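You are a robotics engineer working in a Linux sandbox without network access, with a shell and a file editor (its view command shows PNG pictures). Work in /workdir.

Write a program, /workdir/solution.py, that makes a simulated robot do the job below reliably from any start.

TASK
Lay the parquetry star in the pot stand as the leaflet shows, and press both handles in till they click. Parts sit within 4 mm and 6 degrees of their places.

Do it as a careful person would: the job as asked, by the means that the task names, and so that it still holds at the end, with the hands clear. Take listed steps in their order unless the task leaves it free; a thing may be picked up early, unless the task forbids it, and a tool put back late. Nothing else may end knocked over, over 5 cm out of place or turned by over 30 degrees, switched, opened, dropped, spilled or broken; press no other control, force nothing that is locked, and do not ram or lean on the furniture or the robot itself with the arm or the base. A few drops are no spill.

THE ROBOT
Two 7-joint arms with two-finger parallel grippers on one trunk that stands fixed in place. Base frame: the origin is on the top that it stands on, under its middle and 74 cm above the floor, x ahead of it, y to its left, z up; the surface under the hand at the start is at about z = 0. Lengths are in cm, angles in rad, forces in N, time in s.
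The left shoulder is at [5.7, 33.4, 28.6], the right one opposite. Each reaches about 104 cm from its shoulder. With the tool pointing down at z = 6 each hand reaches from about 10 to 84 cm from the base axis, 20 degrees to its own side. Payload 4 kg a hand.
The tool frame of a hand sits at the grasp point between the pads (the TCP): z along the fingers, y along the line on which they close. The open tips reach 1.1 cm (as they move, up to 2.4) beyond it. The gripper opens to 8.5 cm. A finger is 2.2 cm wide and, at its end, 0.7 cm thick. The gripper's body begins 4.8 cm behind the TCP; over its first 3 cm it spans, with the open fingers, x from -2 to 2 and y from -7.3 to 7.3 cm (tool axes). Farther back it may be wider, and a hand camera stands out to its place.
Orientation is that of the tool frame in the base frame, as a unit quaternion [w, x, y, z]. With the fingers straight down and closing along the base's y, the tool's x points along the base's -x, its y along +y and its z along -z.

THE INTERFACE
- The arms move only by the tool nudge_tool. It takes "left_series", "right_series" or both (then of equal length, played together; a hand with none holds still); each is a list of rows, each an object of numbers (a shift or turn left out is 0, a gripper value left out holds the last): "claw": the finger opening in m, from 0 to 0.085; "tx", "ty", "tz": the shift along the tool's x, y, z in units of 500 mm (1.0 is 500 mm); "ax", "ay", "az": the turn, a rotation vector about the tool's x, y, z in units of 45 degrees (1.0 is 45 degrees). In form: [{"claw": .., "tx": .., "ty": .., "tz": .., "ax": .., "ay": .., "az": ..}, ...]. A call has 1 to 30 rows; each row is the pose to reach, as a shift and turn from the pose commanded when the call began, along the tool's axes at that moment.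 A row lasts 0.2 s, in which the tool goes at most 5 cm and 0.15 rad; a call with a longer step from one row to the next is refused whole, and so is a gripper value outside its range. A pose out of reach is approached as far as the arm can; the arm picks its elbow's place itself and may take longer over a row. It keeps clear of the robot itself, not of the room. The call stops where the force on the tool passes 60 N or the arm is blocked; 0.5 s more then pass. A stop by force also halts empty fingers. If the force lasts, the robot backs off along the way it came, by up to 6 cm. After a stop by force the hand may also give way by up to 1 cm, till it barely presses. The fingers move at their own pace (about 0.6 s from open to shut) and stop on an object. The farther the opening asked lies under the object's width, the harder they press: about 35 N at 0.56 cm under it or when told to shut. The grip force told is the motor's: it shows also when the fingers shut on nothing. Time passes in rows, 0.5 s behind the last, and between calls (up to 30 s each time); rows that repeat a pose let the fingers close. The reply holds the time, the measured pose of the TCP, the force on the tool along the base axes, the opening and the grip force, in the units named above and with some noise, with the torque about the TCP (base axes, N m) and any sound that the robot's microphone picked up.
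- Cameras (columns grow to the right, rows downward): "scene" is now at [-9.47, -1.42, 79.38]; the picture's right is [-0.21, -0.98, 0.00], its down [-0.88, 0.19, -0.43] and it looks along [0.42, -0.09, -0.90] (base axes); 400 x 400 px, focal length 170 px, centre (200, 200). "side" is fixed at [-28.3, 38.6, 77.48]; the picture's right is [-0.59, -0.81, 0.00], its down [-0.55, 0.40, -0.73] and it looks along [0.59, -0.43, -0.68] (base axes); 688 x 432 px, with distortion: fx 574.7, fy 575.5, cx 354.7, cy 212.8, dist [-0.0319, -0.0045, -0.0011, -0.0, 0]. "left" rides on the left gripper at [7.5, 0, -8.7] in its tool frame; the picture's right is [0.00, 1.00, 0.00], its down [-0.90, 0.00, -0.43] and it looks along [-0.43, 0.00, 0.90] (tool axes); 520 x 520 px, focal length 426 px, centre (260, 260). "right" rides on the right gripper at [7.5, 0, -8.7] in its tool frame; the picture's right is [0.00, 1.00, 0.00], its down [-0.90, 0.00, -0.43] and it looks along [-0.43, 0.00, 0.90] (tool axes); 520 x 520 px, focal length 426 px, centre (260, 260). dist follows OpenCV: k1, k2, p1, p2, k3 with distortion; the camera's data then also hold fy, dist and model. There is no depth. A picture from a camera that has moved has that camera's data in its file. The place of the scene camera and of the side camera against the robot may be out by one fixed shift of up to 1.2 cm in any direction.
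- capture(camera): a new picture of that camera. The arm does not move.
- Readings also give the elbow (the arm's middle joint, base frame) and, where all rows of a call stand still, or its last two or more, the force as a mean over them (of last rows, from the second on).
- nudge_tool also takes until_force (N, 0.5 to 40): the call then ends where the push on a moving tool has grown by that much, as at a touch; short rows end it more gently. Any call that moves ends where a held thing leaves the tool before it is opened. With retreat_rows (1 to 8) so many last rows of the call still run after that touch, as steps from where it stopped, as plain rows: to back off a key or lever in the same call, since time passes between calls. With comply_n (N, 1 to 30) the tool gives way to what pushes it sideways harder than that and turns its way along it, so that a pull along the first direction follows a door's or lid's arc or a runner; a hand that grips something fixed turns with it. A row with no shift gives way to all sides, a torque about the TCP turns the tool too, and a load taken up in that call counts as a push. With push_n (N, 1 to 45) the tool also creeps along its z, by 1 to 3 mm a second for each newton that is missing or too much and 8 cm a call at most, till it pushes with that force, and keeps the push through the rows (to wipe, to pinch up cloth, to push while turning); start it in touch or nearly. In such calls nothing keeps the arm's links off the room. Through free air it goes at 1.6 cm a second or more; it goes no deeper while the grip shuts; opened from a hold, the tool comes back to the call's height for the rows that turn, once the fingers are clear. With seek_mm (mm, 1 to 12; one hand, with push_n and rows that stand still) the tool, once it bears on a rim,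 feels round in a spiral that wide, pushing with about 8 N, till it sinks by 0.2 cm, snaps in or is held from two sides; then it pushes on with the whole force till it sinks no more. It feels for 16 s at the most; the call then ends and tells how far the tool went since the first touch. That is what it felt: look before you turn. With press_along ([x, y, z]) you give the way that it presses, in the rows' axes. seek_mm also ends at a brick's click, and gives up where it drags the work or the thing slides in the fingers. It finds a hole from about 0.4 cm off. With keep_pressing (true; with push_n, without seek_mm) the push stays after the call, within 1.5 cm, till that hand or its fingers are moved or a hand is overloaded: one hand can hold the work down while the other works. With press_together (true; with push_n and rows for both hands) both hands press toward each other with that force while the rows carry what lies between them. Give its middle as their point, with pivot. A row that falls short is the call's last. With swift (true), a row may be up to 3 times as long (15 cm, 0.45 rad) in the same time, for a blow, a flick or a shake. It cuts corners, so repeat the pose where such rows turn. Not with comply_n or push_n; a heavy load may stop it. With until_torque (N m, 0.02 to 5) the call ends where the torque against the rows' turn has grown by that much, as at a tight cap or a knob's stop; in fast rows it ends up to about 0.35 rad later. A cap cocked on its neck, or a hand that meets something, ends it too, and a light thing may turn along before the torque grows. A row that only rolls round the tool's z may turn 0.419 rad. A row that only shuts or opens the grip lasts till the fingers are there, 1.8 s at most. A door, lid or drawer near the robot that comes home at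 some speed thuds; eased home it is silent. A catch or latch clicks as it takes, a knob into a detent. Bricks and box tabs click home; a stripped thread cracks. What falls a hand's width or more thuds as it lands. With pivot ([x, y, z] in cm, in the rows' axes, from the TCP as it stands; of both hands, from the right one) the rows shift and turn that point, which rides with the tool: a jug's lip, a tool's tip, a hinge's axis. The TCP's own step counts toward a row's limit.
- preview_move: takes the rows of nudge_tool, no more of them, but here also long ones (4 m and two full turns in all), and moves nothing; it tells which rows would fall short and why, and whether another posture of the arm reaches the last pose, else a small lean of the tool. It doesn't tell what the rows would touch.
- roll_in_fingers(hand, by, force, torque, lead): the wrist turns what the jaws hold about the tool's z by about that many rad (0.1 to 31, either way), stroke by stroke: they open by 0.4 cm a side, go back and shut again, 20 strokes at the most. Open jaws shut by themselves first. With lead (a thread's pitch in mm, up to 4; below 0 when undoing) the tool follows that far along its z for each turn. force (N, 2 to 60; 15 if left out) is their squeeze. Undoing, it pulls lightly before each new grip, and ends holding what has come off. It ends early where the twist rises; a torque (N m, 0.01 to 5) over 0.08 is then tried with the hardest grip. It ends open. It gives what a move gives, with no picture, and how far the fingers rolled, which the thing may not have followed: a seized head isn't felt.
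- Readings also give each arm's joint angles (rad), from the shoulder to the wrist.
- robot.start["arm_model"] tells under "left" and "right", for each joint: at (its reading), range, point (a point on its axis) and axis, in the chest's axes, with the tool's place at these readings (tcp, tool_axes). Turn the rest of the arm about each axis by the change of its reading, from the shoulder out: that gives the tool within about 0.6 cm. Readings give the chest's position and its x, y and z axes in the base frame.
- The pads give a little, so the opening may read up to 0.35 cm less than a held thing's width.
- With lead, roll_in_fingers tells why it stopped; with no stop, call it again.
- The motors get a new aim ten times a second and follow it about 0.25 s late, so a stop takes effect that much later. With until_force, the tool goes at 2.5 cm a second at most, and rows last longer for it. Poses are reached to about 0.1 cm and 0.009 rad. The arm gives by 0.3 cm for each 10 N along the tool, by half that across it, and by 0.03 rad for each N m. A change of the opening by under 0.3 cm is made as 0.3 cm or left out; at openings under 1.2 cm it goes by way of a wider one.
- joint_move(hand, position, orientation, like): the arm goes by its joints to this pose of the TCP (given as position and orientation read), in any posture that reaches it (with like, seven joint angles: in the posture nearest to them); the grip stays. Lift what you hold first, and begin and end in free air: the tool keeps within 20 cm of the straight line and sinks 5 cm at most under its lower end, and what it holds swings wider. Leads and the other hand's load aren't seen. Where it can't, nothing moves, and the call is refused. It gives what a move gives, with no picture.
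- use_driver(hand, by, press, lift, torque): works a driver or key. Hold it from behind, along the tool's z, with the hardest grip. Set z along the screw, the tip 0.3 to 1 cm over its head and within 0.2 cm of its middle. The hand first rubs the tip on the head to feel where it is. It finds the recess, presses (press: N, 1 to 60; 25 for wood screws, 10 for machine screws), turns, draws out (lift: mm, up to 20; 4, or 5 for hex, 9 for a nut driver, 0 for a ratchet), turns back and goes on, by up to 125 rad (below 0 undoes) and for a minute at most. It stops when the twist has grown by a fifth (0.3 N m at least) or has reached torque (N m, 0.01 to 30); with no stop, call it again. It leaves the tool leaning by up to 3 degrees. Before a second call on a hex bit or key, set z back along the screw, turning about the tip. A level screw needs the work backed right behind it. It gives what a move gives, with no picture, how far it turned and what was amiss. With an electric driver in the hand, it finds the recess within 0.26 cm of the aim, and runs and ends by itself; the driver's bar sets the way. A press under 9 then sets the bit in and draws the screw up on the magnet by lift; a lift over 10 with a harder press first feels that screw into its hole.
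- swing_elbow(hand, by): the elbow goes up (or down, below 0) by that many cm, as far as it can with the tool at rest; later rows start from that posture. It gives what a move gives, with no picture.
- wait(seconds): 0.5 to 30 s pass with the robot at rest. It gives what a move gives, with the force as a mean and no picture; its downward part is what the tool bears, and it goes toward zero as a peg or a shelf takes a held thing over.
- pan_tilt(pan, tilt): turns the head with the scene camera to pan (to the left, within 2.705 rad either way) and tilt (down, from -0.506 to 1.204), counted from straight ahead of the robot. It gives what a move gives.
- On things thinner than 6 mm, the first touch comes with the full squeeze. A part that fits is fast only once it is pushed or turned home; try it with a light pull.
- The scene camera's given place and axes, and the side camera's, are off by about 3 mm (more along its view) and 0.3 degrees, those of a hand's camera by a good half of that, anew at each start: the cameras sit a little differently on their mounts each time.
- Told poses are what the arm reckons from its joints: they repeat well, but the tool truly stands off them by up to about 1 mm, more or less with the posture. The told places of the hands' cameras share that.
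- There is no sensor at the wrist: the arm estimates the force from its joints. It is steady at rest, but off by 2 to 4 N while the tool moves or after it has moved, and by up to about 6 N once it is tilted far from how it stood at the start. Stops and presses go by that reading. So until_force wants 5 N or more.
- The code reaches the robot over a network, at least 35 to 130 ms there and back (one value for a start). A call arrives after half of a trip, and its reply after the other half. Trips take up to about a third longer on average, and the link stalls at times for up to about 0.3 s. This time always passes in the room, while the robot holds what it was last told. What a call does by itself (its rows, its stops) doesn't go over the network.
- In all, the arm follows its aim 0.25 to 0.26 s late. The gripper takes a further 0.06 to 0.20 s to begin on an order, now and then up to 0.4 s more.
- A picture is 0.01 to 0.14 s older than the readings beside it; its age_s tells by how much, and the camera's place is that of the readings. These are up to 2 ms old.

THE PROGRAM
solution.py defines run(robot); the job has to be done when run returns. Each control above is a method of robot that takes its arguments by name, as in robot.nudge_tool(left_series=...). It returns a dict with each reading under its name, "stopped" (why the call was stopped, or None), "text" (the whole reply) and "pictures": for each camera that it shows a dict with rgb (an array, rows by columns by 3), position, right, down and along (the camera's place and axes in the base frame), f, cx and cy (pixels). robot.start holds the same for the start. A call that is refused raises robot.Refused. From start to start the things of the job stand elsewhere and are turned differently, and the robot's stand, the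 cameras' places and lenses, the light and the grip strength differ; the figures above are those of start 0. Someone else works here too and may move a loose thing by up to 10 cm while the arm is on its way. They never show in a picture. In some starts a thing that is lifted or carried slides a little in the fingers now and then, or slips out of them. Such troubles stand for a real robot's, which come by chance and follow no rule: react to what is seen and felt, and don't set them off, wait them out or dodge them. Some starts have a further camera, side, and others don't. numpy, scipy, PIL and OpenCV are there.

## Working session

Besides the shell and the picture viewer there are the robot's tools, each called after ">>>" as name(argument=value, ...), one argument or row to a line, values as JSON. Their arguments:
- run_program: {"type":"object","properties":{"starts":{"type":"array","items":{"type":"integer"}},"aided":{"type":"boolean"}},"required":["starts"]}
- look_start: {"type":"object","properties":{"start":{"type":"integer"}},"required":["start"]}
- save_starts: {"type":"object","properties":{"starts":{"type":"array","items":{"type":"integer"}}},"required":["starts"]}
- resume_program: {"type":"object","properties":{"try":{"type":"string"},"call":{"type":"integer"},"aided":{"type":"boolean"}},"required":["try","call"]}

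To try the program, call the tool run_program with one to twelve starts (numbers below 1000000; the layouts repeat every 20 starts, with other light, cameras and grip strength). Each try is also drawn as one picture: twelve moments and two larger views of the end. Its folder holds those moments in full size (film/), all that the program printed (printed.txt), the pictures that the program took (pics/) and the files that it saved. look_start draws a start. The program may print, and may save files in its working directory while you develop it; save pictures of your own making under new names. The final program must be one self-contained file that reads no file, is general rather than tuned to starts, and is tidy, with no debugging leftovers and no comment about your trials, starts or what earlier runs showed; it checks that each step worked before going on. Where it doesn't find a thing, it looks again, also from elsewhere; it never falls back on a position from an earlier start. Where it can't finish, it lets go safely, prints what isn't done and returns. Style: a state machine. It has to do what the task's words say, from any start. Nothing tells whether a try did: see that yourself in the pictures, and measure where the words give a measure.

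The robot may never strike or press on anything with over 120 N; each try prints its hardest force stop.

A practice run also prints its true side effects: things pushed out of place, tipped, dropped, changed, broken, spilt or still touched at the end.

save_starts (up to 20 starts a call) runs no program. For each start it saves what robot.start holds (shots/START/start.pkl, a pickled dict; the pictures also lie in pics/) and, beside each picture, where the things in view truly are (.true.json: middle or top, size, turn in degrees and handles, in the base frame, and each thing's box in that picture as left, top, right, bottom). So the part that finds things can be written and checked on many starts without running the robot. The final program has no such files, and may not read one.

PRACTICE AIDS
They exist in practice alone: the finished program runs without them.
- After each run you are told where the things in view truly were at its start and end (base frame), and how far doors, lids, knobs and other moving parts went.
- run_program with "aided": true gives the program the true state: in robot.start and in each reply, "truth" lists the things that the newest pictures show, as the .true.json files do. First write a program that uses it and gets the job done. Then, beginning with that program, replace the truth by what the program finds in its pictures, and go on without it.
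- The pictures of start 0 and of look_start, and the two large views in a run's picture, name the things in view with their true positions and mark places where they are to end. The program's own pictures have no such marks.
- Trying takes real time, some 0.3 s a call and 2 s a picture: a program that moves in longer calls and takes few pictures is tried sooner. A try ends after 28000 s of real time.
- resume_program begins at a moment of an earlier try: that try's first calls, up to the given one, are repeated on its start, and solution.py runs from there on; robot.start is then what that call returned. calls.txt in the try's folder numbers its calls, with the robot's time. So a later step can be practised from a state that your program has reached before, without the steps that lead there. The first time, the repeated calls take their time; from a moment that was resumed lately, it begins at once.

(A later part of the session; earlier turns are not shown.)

>>> run_program(
  starts=[726,711,712,713,714,715,716,717,718,719,746,729],
)

```text
start 726: the program ran to its end; ended at 1644 s after 984 calls; force stops 0; side effects: none; picture: runs/045_start726/film.png
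truly, at the start (base frame, cm): cream diamond middle [31.4, 27.6, 0.7], turned -83.0 degrees; black diamond middle [18.2, 1.5, 1.6], turned -14.0 degrees; cream diamond middle [18.2, -38.7, 1.6], turned -14.0 degrees; black diamond middle [27.0, -32.1, 1.6], turned 24.0 degrees; cream diamond middle [38.3, 2.0, 1.6], turned 127.0 degrees; black diamond middle [35.8, -38.7, 1.6], turned -8.0 degrees; red diamond middle [27.0, 2.1, 1.6], turned 24.0 degrees; red diamond middle [18.2, 8.7, 1.6], turned -14.0 degrees; red diamond middle [38.3, 18.2, 1.6], turned 174.0 degrees; red diamond middle [18.2, -31.5, 1.6], turned -14.0 degrees; red diamond middle [35.8, -31.5, 1.6], turned -8.0 degrees; red diamond middle [27.0, -39.3, 1.6], turned 24.0 degrees; bar handle middle [45.0, 11.3, 0.6], turned -106.0 degrees; bar handle middle [29.7, -52.7, 0.9], turned -56.0 degrees; parquetry leaflet middle [54.5, -15.0, 13.3], turned -90.0 degrees; pot stand middle [27.0, -15.0, 1.8], turned -90.0 degrees
truly, at the end (base frame, cm): cream diamond middle [23.8, -13.3, 2.6], turned -30.0 degrees; black diamond middle [26.9, -11.4, 2.6], turned -89.0 degrees; cream diamond middle [27.0, -18.6, 2.6], turned -90.0 degrees; black diamond middle [23.9, -16.8, 2.6], turned 30.0 degrees; cream diamond middle [30.1, -13.2, 2.6], turned 30.0 degrees; black diamond middle [30.0, -16.8, 2.6], turned -30.0 degrees; red diamond middle [20.7, -15.0, 2.6], turned 90.0 degrees; red diamond middle [23.8, -9.5, 2.6], turned 30.0 degrees; red diamond middle [23.9, -20.4, 2.6], turned 150.0 degrees; red diamond middle [30.2, -20.4, 2.6], turned -150.0 degrees; red diamond middle [33.2, -15.0, 2.6], turned -90.0 degrees; red diamond middle [30.1, -9.6, 2.6], turned 150.0 degrees; bar handle middle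 [27.0, -24.8, 3.8], turned 90.0 degrees; bar handle middle [27.0, -5.2, 3.8], turned 90.0 degrees
The star is laid and both handles have clicked.
1644s sim 1801s real {'retract': 1, 'survey': 1, 'approach': 26, 'pick': 26, 'search': 7, 'lay': 16, 'feel': 12, 'regain_stand': 2, 'withdraw': 4, 'put_aside': 4, 'inspect': 7, 'insert': 3, 'press': 3}

start 711: the program ran to its end; ended at 922 s after 682 calls; force stops 0; side effects: none; picture: runs/045_start711/film.png
truly, at the start (base frame, cm): cream diamond middle [32.0, 19.3, 1.6], turned 24.0 degrees; black diamond middle [23.2, 11.5, 1.6], turned -14.0 degrees; cream diamond middle [23.2, -28.7, 1.6], turned -14.0 degrees; black diamond middle [32.0, -22.1, 1.6], turned 24.0 degrees; cream diamond middle [41.6, 12.5, 1.6], turned 99.0 degrees; black diamond middle [40.8, -28.7, 1.6], turned -8.0 degrees; red diamond middle [32.0, 12.1, 1.6], turned 24.0 degrees; red diamond middle [18.9, 20.0, 1.6], turned 40.0 degrees; red diamond middle [44.3, 23.7, 1.6], turned -51.0 degrees; red diamond middle [23.2, -21.5, 1.6], turned -14.0 degrees; red diamond middle [40.8, -21.5, 1.6], turned -8.0 degrees; red diamond middle [32.0, -29.3, 1.6], turned 24.0 degrees; bar handle middle [35.0, 30.5, 1.3], turned 79.0 degrees; bar handle middle [39.3, -35.9, 1.5], turned -171.0 degrees; parquetry leaflet middle [59.7, -4.8, 13.3], turned -96.0 degrees; pot stand middle [32.0, -5.0, 1.8], turned -90.0 degrees
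truly, at the end (base frame, cm): cream diamond middle [28.9, -3.2, 2.6], turned -30.0 degrees; black diamond middle [32.0, -1.3, 2.6], turned -90.0 degrees; cream diamond middle [31.9, -8.6, 2.6], turned -90.0 degrees; black diamond middle [28.9, -6.8, 2.6], turned 30.0 degrees; cream diamond middle [35.2, -3.1, 2.6], turned 30.0 degrees; black diamond middle [35.1, -6.7, 2.6], turned -30.0 degrees; red diamond middle [28.9, 0.4, 2.6], turned 30.0 degrees; red diamond middle [25.8, -5.0, 2.6], turned 90.0 degrees; red diamond middle [35.2, 0.5, 2.6], turned -30.0 degrees; red diamond middle [28.8, -10.4, 2.6], turned -30.0 degrees; red diamond middle [35.1, -10.5, 2.6], turned 30.0 degrees; red diamond middle [38.3, -4.9, 2.6], turned 89.0 degrees; bar handle middle [32.0, 4.8, 3.8], turned -90.0 degrees; bar handle middle [32.0, -14.8, 3.8], turned 90.0 degrees
The star is laid and both handles have clicked.
922s sim 1108s real {'retract': 1, 'survey': 1, 'approach': 17, 'pick': 16, 'lay': 12, 'feel': 15, 'inspect': 3, 'slide': 3, 'refuse': 1, 'put_aside': 2, 'insert': 2, 'press': 2}

start 712: the program ran to its end; ended at 1198 s after 835 calls; force stops 0; side effects: none; picture: runs/045_start712/film.png
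truly, at the start (base frame, cm): cream diamond middle [27.0, 19.3, 1.6], turned 24.0 degrees; black diamond middle [18.2, 11.5, 1.6], turned -14.0 degrees; cream diamond middle [18.2, -28.7, 1.6], turned -14.0 degrees; black diamond middle [27.0, -22.1, 1.6], turned 24.0 degrees; cream diamond middle [39.7, 15.7, 1.6], turned -130.0 degrees; black diamond middle [35.8, -28.7, 1.6], turned -8.0 degrees; red diamond middle [27.0, 12.1, 1.6], turned 24.0 degrees; red diamond middle [18.2, 18.7, 1.6], turned -14.0 degrees; red diamond middle [41.6, 24.5, 1.3], turned 146.0 degrees; red diamond middle [18.2, -21.5, 1.6], turned -14.0 degrees; red diamond middle [35.8, -21.5, 1.6], turned -8.0 degrees; red diamond middle [27.0, -29.3, 1.6], turned 24.0 degrees; bar handle middle [33.9, 26.8, 1.5], turned 4.0 degrees; bar handle middle [36.5, -36.8, 1.5], turned -179.0 degrees; parquetry leaflet middle [55.6, -6.7, 13.3], turned -87.0 degrees; pot stand middle [27.0, -5.0, 1.8], turned -90.0 degrees
truly, at the end (base frame, cm): cream diamond middle [23.8, -3.1, 2.6], turned -30.0 degrees; black diamond middle [26.9, -1.3, 2.6], turned 90.0 degrees; cream diamond middle [27.1, -8.7, 2.6], turned -90.0 degrees; black diamond middle [30.2, -6.9, 2.6], turned -30.0 degrees; cream diamond middle [30.0, -3.1, 2.6], turned -150.0 degrees; black diamond middle [23.9, -6.9, 2.6], turned 30.0 degrees; red diamond middle [23.8, 0.5, 2.6], turned 30.0 degrees; red diamond middle [30.2, 0.5, 2.6], turned -30.0 degrees; red diamond middle [20.8, -5.0, 2.6], turned 91.0 degrees; red diamond middle [23.8, -10.4, 2.6], turned -30.0 degrees; red diamond middle [30.2, -10.5, 2.6], turned 30.0 degrees; red diamond middle [33.3, -5.0, 2.6], turned 90.0 degrees; bar handle middle [27.0,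 4.8, 3.8], turned -90.0 degrees; bar handle middle [27.0, -14.8, 3.8], turned 90.0 degrees
The star is laid and both handles have clicked.
1198s sim 1379s real {'retract': 1, 'survey': 1, 'approach': 19, 'pick': 18, 'lay': 11, 'feel': 18, 'lost': 2, 'search': 4, 'inspect': 7, 'slide': 4, 'nudge': 2, 'refuse': 1, 'insert': 2, 'press': 2, 'put_aside': 1}

start 713: the program ran to its end; ended at 1115 s after 762 calls; force stops 0; side effects: none; picture: runs/045_start713/film.png
truly, at the start (base frame, cm): cream diamond middle [41.8, 19.0, 1.6], turned -17.0 degrees; black diamond middle [23.2, 6.5, 1.6], turned -14.0 degrees; cream diamond middle [23.2, -33.7, 1.6], turned -14.0 degrees; black diamond middle [32.0, -27.1, 1.6], turned 24.0 degrees; cream diamond middle [40.8, 6.5, 1.6], turned -8.0 degrees; black diamond middle [40.8, -33.7, 1.6], turned -8.0 degrees; red diamond middle [32.0, 7.1, 1.6], turned 24.0 degrees; red diamond middle [19.3, 16.2, 1.6], turned 93.0 degrees; red diamond middle [35.2, 28.1, 1.1], turned -92.0 degrees; red diamond middle [23.2, -26.5, 1.6], turned -14.0 degrees; red diamond middle [40.8, -26.5, 1.6], turned -8.0 degrees; red diamond middle [32.0, -34.3, 1.6], turned 24.0 degrees; bar handle middle [33.1, 16.7, 1.5], turned -164.0 degrees; bar handle middle [22.8, -46.3, 1.2], turned -102.0 degrees; parquetry leaflet middle [58.8, -18.0, 13.3], turned -94.0 degrees; pot stand middle [32.0, -10.0, 1.8], turned -90.0 degrees
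truly, at the end (base frame, cm): cream diamond middle [28.9, -8.2, 2.6], turned -30.0 degrees; black diamond middle [32.0, -6.4, 2.6], turned -90.0 degrees; cream diamond middle [32.0, -13.6, 2.6], turned -90.0 degrees; black diamond middle [28.9, -11.9, 2.6], turned 30.0 degrees; cream diamond middle [35.1, -8.1, 2.6], turned 30.0 degrees; black diamond middle [35.1, -11.9, 2.6], turned -30.0 degrees; red diamond middle [35.2, -4.6, 2.6], turned -30.0 degrees; red diamond middle [38.2, -10.0, 2.6], turned 91.0 degrees; red diamond middle [28.9, -4.6, 2.6], turned -150.0 degrees; red diamond middle [28.9, -15.5, 2.6], turned -30.0 degrees; red diamond middle [35.2, -15.5, 2.6], turned 29.0 degrees; red diamond middle [25.7, -10.0, 2.6], turned 90.0 degrees; bar handle middle [32.0, -0.2, 3.8], turned 90.0 degrees; bar handle middle [32.0, -19.8, 3.8], turned 90.0 degrees
The star is laid and both handles have clicked.
1115s sim 1287s real {'retract': 1, 'survey': 1, 'approach': 20, 'pick': 19, 'lay': 11, 'feel': 13, 'lost': 3, 'search': 4, 'inspect': 4, 'slide': 1, 'refuse': 1, 'put_aside': 2, 'insert': 2, 'press': 2}

start 714: the program ran to its end; ended at 968 s after 677 calls; force stops 0; side effects: none; picture: runs/045_start714/film.png
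truly, at the start (base frame, cm): cream diamond middle [35.9, 27.1, 1.2], turned 73.0 degrees; black diamond middle [27.9, 8.0, 1.6], turned 101.0 degrees; cream diamond middle [23.2, -33.7, 1.6], turned -14.0 degrees; black diamond middle [32.0, -27.1, 1.6], turned 24.0 degrees; cream diamond middle [45.1, 6.2, 1.6], turned 90.0 degrees; black diamond middle [45.0, -35.4, 1.6], turned -11.0 degrees; red diamond middle [46.0, 14.4, 1.4], turned -89.0 degrees; red diamond middle [26.1, 16.4, 1.6], turned 13.0 degrees; red diamond middle [38.0, 14.6, 1.6], turned -164.0 degrees; red diamond middle [23.2, -26.5, 1.6], turned -14.0 degrees; red diamond middle [40.8, -26.5, 1.6], turned -8.0 degrees; red diamond middle [32.0, -34.3, 1.6], turned 24.0 degrees; bar handle middle [32.0, 21.2, 3.5], turned -90.0 degrees; bar handle middle [23.1, -46.1, 1.0], turned -91.0 degrees; parquetry leaflet middle [60.3, -7.0, 13.3], turned -91.0 degrees; pot stand middle [32.0, -10.0, 1.8], turned -90.0 degrees
truly, at the end (base frame, cm): cream diamond middle [28.9, -8.2, 2.6], turned -30.0 degrees; black diamond middle [32.0, -6.3, 2.6], turned 90.0 degrees; cream diamond middle [32.0, -13.6, 2.6], turned -90.0 degrees; black diamond middle [28.9, -11.8, 2.6], turned 30.0 degrees; cream diamond middle [35.0, -8.2, 2.6], turned 30.0 degrees; black diamond middle [35.2, -11.9, 2.6], turned 150.0 degrees; red diamond middle [38.2, -9.9, 2.6], turned 91.0 degrees; red diamond middle [28.8, -4.6, 2.6], turned 30.0 degrees; red diamond middle [35.2, -4.5, 2.6], turned 150.0 degrees; red diamond middle [28.9, -15.4, 2.6], turned -30.0 degrees; red diamond middle [35.1, -15.5, 2.6], turned 30.0 degrees; red diamond middle [25.7, -10.0, 2.6], turned 90.0 degrees; bar handle middle [32.0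, -0.2, 3.8], turned -90.0 degrees; bar handle middle [32.0, -19.8, 3.8], turned 90.0 degrees
The star is laid and both handles have clicked.
968s sim 1154s real {'retract': 1, 'survey': 1, 'approach': 17, 'pick': 15, 'lay': 12, 'feel': 14, 'slide': 2, 'refuse': 1, 'inspect': 2, 'insert': 2, 'press': 2, 'put_aside': 1}

start 715: the program ran to its end; ended at 885 s after 644 calls; force stops 0; side effects: none; picture: runs/045_start715/film.png
truly, at the start (base frame, cm): cream diamond middle [32.0, 14.3, 1.6], turned 24.0 degrees; black diamond middle [23.2, 6.5, 1.6], turned -14.0 degrees; cream diamond middle [23.2, -33.7, 1.6], turned -14.0 degrees; black diamond middle [32.0, -27.1, 1.6], turned 24.0 degrees; cream diamond middle [40.8, 6.5, 1.6], turned -8.0 degrees; black diamond middle [43.7, -36.9, 1.6], turned 97.0 degrees; red diamond middle [32.0, 7.1, 1.6], turned 24.0 degrees; red diamond middle [23.2, 13.7, 1.6], turned -14.0 degrees; red diamond middle [43.5, 23.8, 1.6], turned 41.0 degrees; red diamond middle [23.2, -26.5, 1.6], turned -14.0 degrees; red diamond middle [40.8, -26.5, 1.6], turned -8.0 degrees; red diamond middle [32.0, -34.3, 1.6], turned 24.0 degrees; bar handle middle [34.2, 25.2, 1.3], turned 90.0 degrees; bar handle middle [40.0, -45.5, 1.1], turned -122.0 degrees; parquetry leaflet middle [59.9, -9.4, 13.3], turned -85.0 degrees; pot stand middle [32.0, -10.0, 1.8], turned -90.0 degrees
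truly, at the end (base frame, cm): cream diamond middle [28.9, -8.1, 2.6], turned -30.0 degrees; black diamond middle [32.1, -6.4, 2.6], turned -90.0 degrees; cream diamond middle [32.0, -13.6, 2.6], turned -90.0 degrees; black diamond middle [29.0, -11.7, 2.6], turned 30.0 degrees; cream diamond middle [35.1, -8.2, 2.6], turned 30.0 degrees; black diamond middle [35.2, -11.8, 2.6], turned 150.0 degrees; red diamond middle [28.9, -4.5, 2.6], turned 30.0 degrees; red diamond middle [35.2, -4.7, 2.6], turned -30.0 degrees; red diamond middle [38.3, -10.0, 2.6], turned 90.0 degrees; red diamond middle [28.9, -15.3, 2.6], turned -30.0 degrees; red diamond middle [35.1, -15.5, 2.6], turned 30.0 degrees; red diamond middle [25.8, -9.9, 2.6], turned 90.0 degrees; bar handle middle [32.0, -0.2, 3.8], turned -90.0 degrees; bar handle middle [32.0, -19.8, 3.8], turned 90.0 degrees
The star is laid and both handles have clicked.
885s sim 1106s real {'retract': 1, 'survey': 1, 'approach': 15, 'pick': 15, 'lay': 12, 'feel': 14, 'slide': 2, 'inspect': 3, 'insert': 2, 'press': 2, 'put_aside': 1}

start 716: the program ran to its end; ended at 901 s after 645 calls; force stops 0; side effects: none; picture: runs/045_start716/film.png
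truly, at the start (base frame, cm): cream diamond middle [32.0, 24.3, 1.6], turned 24.0 degrees; black diamond middle [23.2, 16.5, 1.6], turned -14.0 degrees; cream diamond middle [23.2, -23.7, 1.6], turned -14.0 degrees; black diamond middle [32.0, -17.1, 1.6], turned 24.0 degrees; cream diamond middle [40.8, 16.5, 1.6], turned -8.0 degrees; black diamond middle [44.6, -25.5, 1.6], turned 157.0 degrees; red diamond middle [32.0, 17.1, 1.6], turned 24.0 degrees; red diamond middle [20.2, 24.8, 1.6], turned -64.0 degrees; red diamond middle [32.6, 38.5, 0.7], turned -17.0 degrees; red diamond middle [17.9, -3.6, 1.4], turned -101.0 degrees; red diamond middle [40.8, -16.5, 1.6], turned -8.0 degrees; red diamond middle [32.0, -24.3, 1.6], turned 24.0 degrees; bar handle middle [40.9, 32.5, 1.5], turned -68.0 degrees; bar handle middle [37.9, -44.1, 0.6], turned -95.0 degrees; parquetry leaflet middle [61.2, -5.0, 13.3], turned -88.0 degrees; pot stand middle [32.0, 0.0, 1.8], turned -90.0 degrees
truly, at the end (base frame, cm): cream diamond middle [28.9, 1.9, 2.6], turned -29.0 degrees; black diamond middle [32.1, 3.6, 2.6], turned 91.0 degrees; cream diamond middle [32.0, -3.6, 2.6], turned -90.0 degrees; black diamond middle [28.9, -1.8, 2.6], turned 31.0 degrees; cream diamond middle [35.2, 1.8, 2.6], turned 31.0 degrees; black diamond middle [35.1, -1.8, 2.6], turned 150.0 degrees; red diamond middle [35.2, 5.5, 2.6], turned -31.0 degrees; red diamond middle [28.9, 5.5, 2.6], turned 31.0 degrees; red diamond middle [38.3, -0.1, 2.6], turned -90.0 degrees; red diamond middle [25.8, 0.1, 2.6], turned -89.0 degrees; red diamond middle [35.1, -5.4, 2.6], turned 30.0 degrees; red diamond middle [28.8, -5.4, 2.6], turned -30.0 degrees; bar handle middle [32.0, 9.8, 3.8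], turned -90.0 degrees; bar handle middle [32.0, -9.8, 3.8], turned 90.0 degrees
The star is laid and both handles have clicked.
901s sim 1103s real {'retract': 1, 'survey': 1, 'approach': 16, 'pick': 16, 'lay': 12, 'feel': 12, 'put_aside': 1, 'inspect': 2, 'search': 1, 'insert': 2, 'press': 2}

start 717: the program ran to its end; ended at 1016 s after 719 calls; force stops 0; side effects: none; picture: runs/045_start717/film.png
truly, at the start (base frame, cm): cream diamond middle [35.2, 38.2, 0.7], turned -178.0 degrees; black diamond middle [22.7, 25.7, 1.6], turned 32.0 degrees; cream diamond middle [23.2, -23.7, 1.6], turned -14.0 degrees; black diamond middle [32.0, -17.1, 1.6], turned 24.0 degrees; cream diamond middle [40.8, 16.5, 1.6], turned -8.0 degrees; black diamond middle [43.0, -24.0, 1.6], turned -92.0 degrees; red diamond middle [32.0, 17.1, 1.6], turned 24.0 degrees; red diamond middle [17.9, 3.7, 1.4], turned -79.0 degrees; red diamond middle [42.5, 24.7, 1.6], turned 156.0 degrees; red diamond middle [23.2, -16.5, 1.6], turned -14.0 degrees; red diamond middle [40.8, -16.5, 1.6], turned -8.0 degrees; red diamond middle [32.0, -24.3, 1.6], turned 24.0 degrees; bar handle middle [32.0, 31.2, 3.5], turned -90.0 degrees; bar handle middle [31.5, -36.3, 0.9], turned -89.0 degrees; pot stand middle [32.0, 0.0, 1.8], turned -90.0 degrees; parquetry leaflet middle [60.6, -0.2, 13.3], turned -89.0 degrees
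truly, at the end (base frame, cm): cream diamond middle [28.9, 1.9, 2.6], turned 150.0 degrees; black diamond middle [32.0, 3.6, 2.6], turned 90.0 degrees; cream diamond middle [32.1, -3.7, 2.6], turned -90.0 degrees; black diamond middle [29.0, -1.8, 2.6], turned 30.0 degrees; cream diamond middle [35.1, 1.9, 2.6], turned 30.0 degrees; black diamond middle [35.1, -1.8, 2.6], turned -30.0 degrees; red diamond middle [35.2, 5.5, 2.6], turned -31.0 degrees; red diamond middle [25.7, 0.0, 2.6], turned -90.0 degrees; red diamond middle [28.9, 5.5, 2.6], turned 30.0 degrees; red diamond middle [28.9, -5.4, 2.6], turned -30.0 degrees; red diamond middle [35.2, -5.5, 2.6], turned 30.0 degrees; red diamond middle [38.2, 0.0, 2.6], turned 90.0 degrees; bar handle middle [32.0, 9.8, 3.8], turned -90.0 degrees; bar handle middle [32.0, -9.8, 3.8], turned 90.0 degrees
The star is laid and both handles have clicked.
1016s sim 1179s real {'retract': 1, 'survey': 1, 'approach': 17, 'pick': 17, 'lay': 12, 'feel': 12, 'lost': 1, 'search': 2, 'put_aside': 1, 'inspect': 2, 'insert': 2, 'press': 2}

start 718: the program ran to its end; ended at 989 s after 690 calls; force stops 0; side effects: none; picture: runs/045_start718/film.png
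truly, at the start (base frame, cm): cream diamond middle [27.1, 27.6, 1.2], turned 97.0 degrees; black diamond middle [15.9, 5.8, 1.6], turned -153.0 degrees; cream diamond middle [18.2, -33.7, 1.6], turned -14.0 degrees; black diamond middle [27.0, -27.1, 1.6], turned 24.0 degrees; cream diamond middle [35.8, 6.5, 1.6], turned -8.0 degrees; black diamond middle [35.8, -33.7, 1.6], turned -8.0 degrees; red diamond middle [27.0, 7.1, 1.6], turned 24.0 degrees; red diamond middle [18.2, 13.7, 1.6], turned -14.0 degrees; red diamond middle [38.7, 21.1, 1.6], turned -63.0 degrees; red diamond middle [18.2, -26.5, 1.6], turned -14.0 degrees; red diamond middle [35.8, -26.5, 1.6], turned -8.0 degrees; red diamond middle [27.0, -34.3, 1.6], turned 24.0 degrees; bar handle middle [32.6, 24.0, 1.5], turned -150.0 degrees; bar handle middle [34.3, -41.7, 1.5], turned 54.0 degrees; parquetry leaflet middle [54.0, -9.3, 13.3], turned -96.0 degrees; pot stand middle [27.0, -10.0, 1.8], turned -90.0 degrees
truly, at the end (base frame, cm): cream diamond middle [23.9, -8.1, 2.6], turned -30.0 degrees; black diamond middle [27.1, -6.4, 2.6], turned -90.0 degrees; cream diamond middle [27.0, -13.6, 2.6], turned -90.0 degrees; black diamond middle [23.9, -11.8, 2.6], turned 30.0 degrees; cream diamond middle [30.1, -8.3, 2.6], turned 30.0 degrees; black diamond middle [30.1, -11.9, 2.6], turned -30.0 degrees; red diamond middle [23.8, -4.6, 2.6], turned 30.0 degrees; red diamond middle [33.2, -10.1, 2.6], turned 90.0 degrees; red diamond middle [30.2, -4.6, 2.6], turned -30.0 degrees; red diamond middle [20.8, -10.0, 2.6], turned -91.0 degrees; red diamond middle [30.1, -15.5, 2.6], turned 30.0 degrees; red diamond middle [23.9, -15.4, 2.6], turned -30.0 degrees; bar handle middle [27.0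, -0.2, 3.8], turned 90.0 degrees; bar handle middle [27.0, -19.8, 3.8], turned -90.0 degrees
The star is laid and both handles have clicked.
988s sim 1181s real {'retract': 1, 'survey': 1, 'approach': 18, 'pick': 16, 'lay': 12, 'feel': 12, 'lost': 1, 'search': 2, 'refuse': 1, 'inspect': 2, 'insert': 2, 'press': 2}

start 719: the program ran to its end; ended at 910 s after 644 calls; force stops 0; side effects: none; picture: runs/045_start719/film.png
truly, at the start (base frame, cm): cream diamond middle [32.0, 24.3, 1.6], turned 24.0 degrees; black diamond middle [23.2, 16.5, 1.6], turned -14.0 degrees; cream diamond middle [23.2, -23.7, 1.6], turned -14.0 degrees; black diamond middle [32.0, -17.1, 1.6], turned 24.0 degrees; cream diamond middle [40.8, 16.5, 1.6], turned -8.0 degrees; black diamond middle [45.3, -26.4, 1.6], turned 70.0 degrees; red diamond middle [32.0, 17.1, 1.6], turned 24.0 degrees; red diamond middle [23.8, 26.9, 1.6], turned 69.0 degrees; red diamond middle [49.6, 22.7, 0.7], turned 168.0 degrees; red diamond middle [23.2, -16.5, 1.6], turned -14.0 degrees; red diamond middle [40.8, -16.5, 1.6], turned -8.0 degrees; red diamond middle [36.2, -24.6, 1.6], turned -11.0 degrees; bar handle middle [39.3, 37.7, 1.1], turned 145.0 degrees; bar handle middle [47.0, -40.7, 0.6], turned -176.0 degrees; pot stand middle [32.0, 0.0, 1.8], turned -90.0 degrees; parquetry project board middle [32.0, 0.0, 1.2], turned -90.0 degrees
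truly, at the end (base frame, cm): cream diamond middle [28.9, 1.8, 2.6], turned -30.0 degrees; black diamond middle [32.0, 3.7, 2.6], turned 90.0 degrees; cream diamond middle [32.0, -3.7, 2.6], turned -90.0 degrees; black diamond middle [35.1, -1.9, 2.6], turned -30.0 degrees; cream diamond middle [35.1, 1.8, 2.6], turned 30.0 degrees; black diamond middle [29.0, -1.9, 2.6], turned 30.0 degrees; red diamond middle [35.2, 5.5, 2.6], turned -30.0 degrees; red diamond middle [28.8, 5.4, 2.6], turned 30.0 degrees; red diamond middle [38.3, 0.0, 2.6], turned 90.0 degrees; red diamond middle [25.9, 0.0, 2.6], turned -90.0 degrees; red diamond middle [35.2, -5.4, 2.6], turned 30.0 degrees; red diamond middle [28.9, -5.4, 2.6], turned -30.0 degrees; bar handle middle [32.0, -9.8, 3.8], turned 90.0 degrees; bar handle middle [32.0, 9.8, 3.8], turned -90.0 degrees
The star is laid and both handles have clicked.
910s sim 1119s real {'retract': 1, 'survey': 1, 'approach': 17, 'pick': 16, 'lay': 12, 'feel': 13, 'slide': 1, 'lost': 1, 'search': 1, 'inspect': 2, 'refuse': 1, 'insert': 2, 'press': 2, 'put_aside': 1}

start 746: the program ran to its end; ended at 1248 s after 844 calls; force stops 0; side effects: none; picture: runs/045_start746/film.png
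truly, at the start (base frame, cm): cream diamond middle [31.4, 27.6, 0.7], turned -83.0 degrees; black diamond middle [18.2, 1.5, 1.6], turned -14.0 degrees; cream diamond middle [18.2, -38.7, 1.6], turned -14.0 degrees; black diamond middle [27.0, -32.1, 1.6], turned 24.0 degrees; cream diamond middle [38.3, 2.0, 1.6], turned 127.0 degrees; black diamond middle [35.8, -38.7, 1.6], turned -8.0 degrees; red diamond middle [27.0, 2.1, 1.6], turned 24.0 degrees; red diamond middle [18.2, 8.7, 1.6], turned -14.0 degrees; red diamond middle [38.3, 18.2, 1.6], turned 174.0 degrees; red diamond middle [18.2, -31.5, 1.6], turned -14.0 degrees; red diamond middle [35.8, -31.5, 1.6], turned -8.0 degrees; red diamond middle [27.0, -39.3, 1.6], turned 24.0 degrees; bar handle middle [45.0, 11.3, 0.6], turned -106.0 degrees; bar handle middle [29.7, -52.7, 0.9], turned -56.0 degrees; parquetry leaflet middle [54.5, -15.0, 13.3], turned -90.0 degrees; pot stand middle [27.0, -15.0, 1.8], turned -90.0 degrees
truly, at the end (base frame, cm): cream diamond middle [23.8, -13.3, 2.6], turned 150.0 degrees; black diamond middle [26.9, -11.5, 2.6], turned -90.0 degrees; cream diamond middle [27.0, -18.6, 2.6], turned -90.0 degrees; black diamond middle [23.8, -16.9, 2.6], turned 30.0 degrees; cream diamond middle [30.2, -13.2, 2.6], turned 30.0 degrees; black diamond middle [30.1, -16.8, 2.6], turned -30.0 degrees; red diamond middle [20.7, -15.0, 2.6], turned 90.0 degrees; red diamond middle [23.8, -9.6, 2.6], turned 30.0 degrees; red diamond middle [23.9, -20.5, 2.6], turned 151.0 degrees; red diamond middle [33.3, -15.1, 2.6], turned -90.0 degrees; red diamond middle [30.1, -20.4, 2.6], turned 30.0 degrees; red diamond middle [30.2, -9.5, 2.6], turned -30.0 degrees; bar handle middle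 [27.0, -24.8, 3.8], turned 90.0 degrees; bar handle middle [27.0, -5.2, 3.8], turned 90.0 degrees
The star is laid and both handles have clicked.
1248s sim 1482s real {'retract': 1, 'survey': 1, 'approach': 19, 'pick': 19, 'lost': 2, 'search': 3, 'inspect': 4, 'lay': 12, 'feel': 14, 'slide': 2, 'put_aside': 2, 'insert': 2, 'press': 2}

start 729: the program ran to its end; ended at 1290 s after 898 calls; force stops 0; side effects: none; picture: runs/045_start729/film.png
truly, at the start (base frame, cm): cream diamond middle [40.8, 31.7, 1.6], turned 121.0 degrees; black diamond middle [24.7, 22.4, 1.6], turned 165.0 degrees; cream diamond middle [23.2, -18.7, 1.6], turned -14.0 degrees; black diamond middle [32.0, -12.1, 1.6], turned 24.0 degrees; cream diamond middle [44.3, 20.1, 1.6], turned -7.0 degrees; black diamond middle [40.8, -18.7, 1.6], turned -8.0 degrees; red diamond middle [35.5, 21.8, 1.6], turned -135.0 degrees; red diamond middle [18.9, 28.9, 1.6], turned 179.0 degrees; red diamond middle [41.9, 41.5, 1.3], turned 86.0 degrees; red diamond middle [23.2, -11.5, 1.6], turned -14.0 degrees; red diamond middle [40.8, -11.5, 1.6], turned -8.0 degrees; red diamond middle [32.0, -19.3, 1.6], turned 24.0 degrees; bar handle middle [32.1, 41.0, 1.1], turned 63.0 degrees; bar handle middle [28.3, -29.7, 1.6], turned -90.0 degrees; pot stand middle [32.0, 5.0, 1.8], turned -90.0 degrees; parquetry project board middle [32.0, 5.0, 1.2], turned -90.0 degrees
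truly, at the end (base frame, cm): cream diamond middle [29.0, 6.8, 2.6], turned 150.0 degrees; black diamond middle [32.1, 8.6, 2.6], turned -90.0 degrees; cream diamond middle [32.0, 1.3, 2.6], turned -90.0 degrees; black diamond middle [28.9, 3.1, 2.6], turned -150.0 degrees; cream diamond middle [35.2, 6.8, 2.6], turned 30.0 degrees; black diamond middle [35.1, 3.1, 2.6], turned -30.0 degrees; red diamond middle [35.1, 10.5, 2.6], turned 150.0 degrees; red diamond middle [38.3, 4.8, 2.6], turned -90.0 degrees; red diamond middle [28.8, 10.4, 2.6], turned 30.0 degrees; red diamond middle [28.9, -0.5, 2.6], turned -30.0 degrees; red diamond middle [35.1, -0.5, 2.6], turned 30.0 degrees; red diamond middle [25.7, 5.0, 2.6], turned -90.0 degrees; bar handle middle [32.0, 14.8, 3.8], turned -90.0 degrees; bar handle middle [32.0, -4.8, 3.8], turned 90.0 degrees
The star is laid and both handles have clicked.
1290s sim 1448s real {'retract': 1, 'survey': 1, 'approach': 21, 'pick': 21, 'lay': 14, 'withdraw': 3, 'lost': 4, 'search': 4, 'inspect': 5, 'feel': 15, 'slide': 3, 'put_aside': 3, 'refuse': 1, 'insert': 2, 'press': 2}
```

```bash
cd /workdir && grep -v -E "choose>feel|feel>choose|pick>carry|carry>align|check>choose" runs/045_start726/log.txt | cut -c1-190 | head -150
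```

```text
   0     3s retract>survey  cpu 0.0
   2    58s survey>choose cream:3 black:3 red:6 handle:2 cpu 33.5
  38    58s choose>approach cream [38.24  2.03  2.21] right w3.55/4.7 cost 0.3 -> 1  cpu 1.0
  38    98s approach>pick  cpu 2.7
  46   108s pick>search  cpu 0.0
  52   125s search>choose cream [38.3   1.94  2.29]  cpu 4.2
  65   125s choose>approach cream [31.39 27.57  1.29] right w3.55/4.7 cost 0.6 -> 1  cpu 1.6
  65   141s approach>pick  cpu 2.7
  73   150s pick>search  cpu 0.0
  79   168s search>choose cream [31.32 27.55  1.36]  cpu 4.1
  92   168s choose>approach cream [38.3   1.94  2.29] left w3.55/4.7 cost 3.7 -> 1  cpu 2.0
  92   196s approach>pick  cpu 1.8
    [93] short right [ 0.18 -0.19 -0.35] 0.010 q [-1.9  -0.98 -2.78  0.7  -0.3   1.51 -1.25]
 109   207s align>lay  hold [ 0.07 -0.06  0.04] [ 0.25  0.64 -0.26] stand [ 27.07 -15.11   2.53] 0.3 cpu 0.1
 110   214s lay>check  hold [ 0.06 -0.04  0.04] [ 0.28  0.64 -0.21] stand [ 27.05 -15.09   2.52] 0.2 cpu 0.1
 128   230s choose>approach cream [31.32 27.55  1.36] left w3.55/4.7 cost 4.5 -> 2  cpu 0.7
 128   238s approach>pick  cpu 2.5
 141   252s align>lay  hold [-0.04 -0.03  0.  ] [ 0.31  0.35 -0.  ] stand [ 26.99 -15.     2.55] 0.1 cpu 0.1
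 142   260s lay>check  hold [-0.09 -0.02 -0.01] [ 0.4   0.11 -0.02] stand [ 27.   -14.99   2.58] 0.2 cpu 0.1
 162   280s choose>approach cream [ 17.54 -38.85   2.22] left w3.55/4.1 cost 4.6 -> 0  cpu 0.0
 162   287s approach>pick  cpu 1.0
 178   301s align>lay  hold [ 0.11 -0.03 -0.05] [ 0.56 -1.8  -0.3 ] stand [ 27.07 -15.1    2.54] 0.2 cpu 0.1
 179   310s lay>check  hold [ 0.07 -0.03 -0.05] [ 0.53 -1.95 -0.17] stand [ 27.06 -15.07   2.54] 0.1 cpu 0.1
 200   325s choose>approach black [ 27.02 -32.09   2.2 ] left w3.55/4.7 cost 0.3 -> 5  cpu 0.7
 200   332s approach>pick  cpu 1.4
 217   345s align>lay  hold [ 0.06 -0.01 -0.01] [-0.16  0.79 -0.7 ] stand [ 26.99 -14.97   2.57] 0.1 cpu 0.1
 218   352s lay>check  hold [0.05 0.03 0.01] [-0.05  0.84 -0.47] stand [ 26.99 -14.97   2.57] 0.0 cpu 0.2
 236   368s choose>approach black [18.2   1.48  2.2 ] left w3.55/4.7 cost 0.4 -> 3  cpu 0.6
 236   376s approach>pick  cpu 1.1
 249   387s align>lay  hold [ 0.06 -0.09 -0.03] [ 0.48 -1.36 -0.26] stand [ 27.09 -15.09   2.56] 0.1 cpu 0.1
 250   393s lay>check  hold [ 0.02 -0.02 -0.01] [-0.12  1.1  -0.1 ] stand [ 27.07 -15.12   2.54] 0.1 cpu 0.2
 267   407s choose>approach black [ 35.57 -38.57   2.24] right w3.55/4.7 cost 0.8 -> 4  cpu 0.2
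 267   427s approach>pick  cpu 5.7
    [273] short right [0.32 0.26 0.11] 0.011 q [-1.22  0.47 -1.11  2.15  0.56  0.85  0.15]
 288   443s align>regain_stand  hold [ 0.19  0.01 -0.43] [-0.53 -3.8   0.69] stand [ 27.01 -15.05   2.54] 0.2 cpu 0.1
 289   450s regain_stand>carry  cpu 0.2
    way n=8 z 26.0
 297   455s align>lay  hold [ 0.22  0.02 -0.42] [-0.64 -3.87  0.85] stand [ 26.96 -15.     2.55] -0.1 cpu 0.1
 298   457s lay>withdraw  hold [ 0.22  0.02 -0.42] [-0.64 -3.87  0.85] stand [ 26.96 -15.     2.55] -0.1 cpu 0.0
    [299] nudge_tool stopped=stopped in row 1 (right hand): the force on the tool changed by as much as was asked; the commanded pose now lies on the row's line, as far along as the tool got
 299   458s withdraw>put_aside  cpu 0.0
 300   466s put_aside>choose  cpu 0.3
    [304] nudge_tool stopped=stopped in row 1 (right hand): the force on the tool changed by as much as was asked; the commanded pose now lies on the row's line, as far along as the tool got
 306   466s choose>approach black [33.91  7.    2.91] left w3.55/4.7 cost 5.4 -> 4  cpu 0.5
 306   488s approach>pick  cpu 1.3
    [309] short right [-0.07  0.15  0.31] 0.008 q [-0.39 -0.13  0.78  1.9   0.1   1.33  0.61]
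 326   500s align>lay  hold [ 0.02 -0.03  0.03] [-0.37  0.32  0.44] stand [ 27.06 -15.03   2.55] -0.1 cpu 0.1
 327   508s lay>check  hold [ 0.02 -0.03  0.06] [-0.45  0.17  0.86] stand [ 27.07 -15.03   2.55] -0.2 cpu 0.2
 345   523s choose>approach red [27.17  2.07  2.29] left w3.55/4.7 cost 0.4 -> 9  cpu 2.4
 345   536s approach>pick  cpu 1.2
 360   547s align>lay  hold [-0.05  0.01 -0.05] [0.15 0.64 0.27] stand [ 27.03 -15.05   2.51] -0.0 cpu 0.1
 361   555s lay>check  hold [-0.08  0.01 -0.05] [0.04 0.74 0.06] stand [ 27.06 -15.05   2.51] 0.1 cpu 0.2
 379   570s choose>approach red [38.26 18.06  2.2 ] left w3.55/4.7 cost 0.8 -> 10  cpu 1.8
 379   579s approach>pick  cpu 1.0
 392   592s align>lay  hold [-0.04 -0.01  0.05] [-0.22  0.62 -0.  ] stand [ 27.05 -15.03   2.55] 0.3 cpu 0.1
 393   599s lay>check  hold [-0.12  0.    0.06] [-0.18  0.69  0.26] stand [ 27.03 -15.02   2.57] 0.2 cpu 0.1
 411   614s choose>approach red [18.27  8.56  2.23] left w3.55/4.7 cost 0.7 -> 8  cpu 0.9
 411   621s approach>pick  cpu 0.8
 427   633s align>lay  hold [-0.1 -0.   0. ] [-0.17  0.65  0.17] stand [ 27.05 -15.01   2.64] 0.3 cpu 0.1
 428   639s lay>check  hold [-0.11  0.02  0.01] [-0.15  0.7   0.11] stand [ 27.05 -15.02   2.64] 0.3 cpu 0.1
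 446   658s choose>approach red [ 35.67 -31.37   2.31] right w3.55/4.7 cost 0.8 -> 11  cpu 0.5
 446   676s approach>pick  cpu 4.3
 456   688s pick>search  cpu 0.0
 463   702s search>choose red [ 35.61 -31.64   2.37]  cpu 3.5
 473   702s choose>approach red [ 17.6  -31.25   2.23] left w3.55/4.1 cost 3.8 -> 11  cpu 0.6
 473   725s approach>pick  cpu 1.7
 492   740s align>lay  hold [ 0.1  -0.05  0.01] [ 0.06  0.73 -0.18] stand [ 27.11 -15.09   2.5 ] 0.1 cpu 0.1
 493   747s lay>check  hold [ 0.1  -0.04 -0.  ] [ 0.23  0.58 -0.04] stand [ 27.08 -15.07   2.5 ] 0.0 cpu 0.2
 512   763s choose>approach red [ 35.61 -31.64   2.37] right w3.55/4.7 cost 4.8 -> 6  cpu 0.5
 512   782s approach>pick  cpu 1.5
 529   794s align>lay  hold [ 0.26 -0.02 -0.51] [ 0.86 -3.33 -0.48] stand [ 26.84 -14.83   2.7 ] -0.1 cpu 0.1
 530   796s lay>withdraw  hold [ 0.26 -0.02 -0.51] [ 0.86 -3.33 -0.48] stand [ 26.84 -14.83   2.7 ] -0.1 cpu 0.0
    [531] nudge_tool stopped=stopped in row 1 (right hand): the force on the tool changed by as much as was asked; the commanded pose now lies on the row's line, as far along as the tool got
 531   797s withdraw>carry  cpu 0.0
 534   799s align>lay  hold [ 0.3  -0.07 -0.52] [ 0.96 -4.6   0.49] stand [ 26.74 -14.75   2.59] -0.1 cpu 0.1
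 535   801s lay>withdraw  hold [ 0.3  -0.07 -0.52] [ 0.96 -4.6   0.49] stand [ 26.74 -14.75   2.59] -0.1 cpu 0.0
    [536] nudge_tool stopped=stopped in row 1 (right hand): the force on the tool changed by as much as was asked; the commanded pose now lies on the row's line, as far along as the tool got
 536   802s withdraw>carry  cpu 0.0
 539   804s align>lay  hold [ 0.26 -0.   -0.53] [ 0.82 -5.02  0.44] stand [ 26.74 -14.77   2.61] 0.0 cpu 0.1
 540   806s lay>withdraw  hold [ 0.26 -0.   -0.53] [ 0.82 -5.02  0.44] stand [ 26.74 -14.77   2.61] 0.0 cpu 0.0
    [541] nudge_tool stopped=stopped in row 1 (right hand): the force on the tool changed by as much as was asked; the commanded pose now lies on the row's line, as far along as the tool got
 541   807s withdraw>put_aside  cpu 0.0
 542   818s put_aside>choose  cpu 0.3
    [546] nudge_tool stopped=stopped in row 1 (right hand): the force on the tool changed by as much as was asked; the commanded pose now lies on the row's line, as far along as the tool got
 548   818s choose>approach red [ 34.1  -29.09   2.9 ] left w3.55/4.7 cost 9.7 -> 6  cpu 0.6
 548   840s approach>pick  cpu 1.9
 567   853s align>regain_stand  hold [ 0.08 -0.11  0.08] [ 0.96 -3.25 -0.73] stand [ 26.74 -14.77   2.61] 0.0 cpu 0.1
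 568   860s regain_stand>carry  cpu 0.2
    way n=8 z 26.0
 576   864s align>lay  hold [ 0.09 -0.12  0.11] [ 1.1  -3.31 -0.75] stand [ 27.01 -15.07   2.62] 0.1 cpu 0.1
 577   872s lay>check  hold [ 0.06 -0.12  0.1 ] [ 1.13 -3.3  -0.57] stand [ 27.09 -15.1    2.66] 0.1 cpu 0.2
 594   886s choose>approach red [ 26.64 -39.27   2.25] right w3.55/4.65 cost 0.6 -> [ 26.   -35.05   2.2 ]  cpu 1.1
 594   905s approach>pick  cpu 1.8
 604   912s pick>put_aside  cpu 0.0
 609   919s put_aside>choose  cpu 0.1
    [613] nudge_tool stopped=stopped in row 1 (right hand): the force on the tool changed by as much as was asked; the commanded pose now lies on the row's line, as far along as the tool got
 615   919s choose>approach red [ 25.94 -35.11   2.72] left w3.55/4.7 cost 1.8 -> 7  cpu 0.2
 615   939s approach>pick  cpu 0.9
    [621] short left [-0.13  0.05 -0.39] 0.009 q [ 1.2   1.02 -0.42  0.75  0.36  1.43  0.35]
 633   952s align>lay  hold [-0.19 -0.   -0.06] [0.3  0.22 0.1 ] stand [ 26.94 -14.98   2.53] -0.0 cpu 0.1
 634   960s lay>check  hold [-0.12  0.03 -0.01] [-0.48 -3.87  0.49] stand [ 26.94 -15.02   2.53] 0.1 cpu 0.2
 653   979s choose>inspect  cpu 0.0
 653   993s inspect>choose DDDDDDDDDDDD..[] cpu 2.5
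 663   993s choose>approach handle [ 30.39 -54.32   0.85] right w7.0/8.3 cost 2.3 -> 13  cpu 0.0
 663  1018s approach>pick  cpu 1.4
 683  1031s align>insert  hold [-0.02 -0.02 -0.01] [ 0.74 -2.34 -0.19] stand [ 27.01 -14.51   2.7 ] -0.3 cpu 0.5
 684  1045s insert>choose  hold [ 0.06 -0.01 -0.11] [ 0.64 -2.07 -0.63] stand [ 27.01 -14.51   2.7 ] -0.3 cpu 0.8
 696  1045s choose>press  cpu 0.0
 696  1054s press>inspect  cpu 0.2
 701  1070s inspect>choose DDDDDDDDDDDD.f[('handle', array([26.99, -5.21,  6.28]))] cpu 9.3
 712  1070s choose>approach handle [26.99 -5.21  6.28] right w7.0/8.3 cost 2.0 -> 13  cpu 0.0
 712  1087s approach>pick  cpu 8.3
 718  1102s pick>search  cpu 0.0
 724  1118s search>inspect handle [26.91 -5.22  6.21]  cpu 4.0
 735  1143s inspect>choose DDDDDDDDDDDD.f[('handle', array([27.03, -4.83,  5.73]))] cpu 12.7
 746  1143s choose>approach handle [27.03 -4.83  5.73] right w7.0/8.3 cost 5.9 -> 13  cpu 0.0
 746  1169s approach>pick  cpu 3.2
 754  1179s pick>search  cpu 0.0
 761  1194s search>inspect handle [26.95 -5.22  6.17]  cpu 4.2
 771  1222s inspect>choose DDDDDDDDDDDD.f[('handle', array([27.  , -5.19,  6.2 ]))] cpu 14.6
 784  1222s choose>approach handle [27.   -5.19  6.2 ] right w7.0/8.3 cost 9.0 -> 13  cpu 0.0
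 784  1247s approach>pick  cpu 5.2
 791  1259s pick>search  cpu 0.0
 797  1274s search>inspect handle [26.94 -5.23  6.23]  cpu 4.0
 807  1299s inspect>choose DDDDDDDDDDDD.f[('handle', array([26.99, -5.16,  6.21]))] cpu 14.3
 818  1299s choose>approach handle [26.99 -5.16  6.21] right w7.0/8.3 cost 12.0 -> 13  cpu 0.0
 818  1326s approach>pick  cpu 6.8
 826  1339s pick>search  cpu 0.0
 832  1355s search>inspect handle [26.9  -5.23  6.21]  cpu 3.0
 842  1381s inspect>choose DDDDDDDDDDDD.f[('handle', array([26.96, -5.17,  6.18]))] cpu 12.4
 854  1381s choose>approach handle [26.96 -5.17  6.18] right w7.0/8.3 cost 15.0 -> 13  cpu 0.0
 854  1406s approach>pick  cpu 9.2
 869  1422s align>insert  hold [-0.06 -0.02  0.  ] [ 0.24 -2.23  0.44] stand [ 26.96 -14.53   2.7 ] -0.1 cpu 0.8
 870  1430s insert>choose  hold [ 0.16  0.04 -0.38] [-0.61  0.37  0.26] stand [ 26.96 -14.53   2.7 ] -0.1 cpu 0.8
 875  1430s choose>press  cpu 0.0
 875  1450s press>choose  cpu 0.2
    [881] nudge_tool stopped=stopped in row 11 (right hand): the force on the tool changed by as much as was asked; the commanded pose now lies on the row's line, as far along as the tool go
    [887] nudge_tool stopped=None heard=snap F=[0.6, -1.0, 0.7] [-2.2, -2.8, 26.8]
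 888  1450s choose>approach handle [44.94  9.11  0.63] right w1.2/2.8 cost 0.6 -> [46.   12.95  0.65] SWING cpu 27.7
 888  1490s approach>pick  cpu 1.9
 896  1501s pick>put_aside  cpu 0.0
 906  1514s put_aside>choose  cpu 1.2
    [911] nudge_tool stopped=stopped in row 1 (right hand): the force on the tool changed by as much as was asked; the commanded pose now lies on the row's line, as far along as the tool got
 913  1514s choose>approach handle [46.05 12.95  1.22] left w7.0/8.3 cost 1.1 -> 12 SWING cpu 23.1
 913  1556s approach>pick  cpu 1.8
    way n=16 NONE
    [941] joint_move None dq 0.03
    [942] joint_move None dq 0.09
    [943] joint_move None dq 0.03
 945  1583s align>insert  hold [ 0.2  -0.01  0.12] [ 0.24 -0.92  0.13] stand [ 26.94 -15.1    2.62] 0.5 cpu 0.6
```

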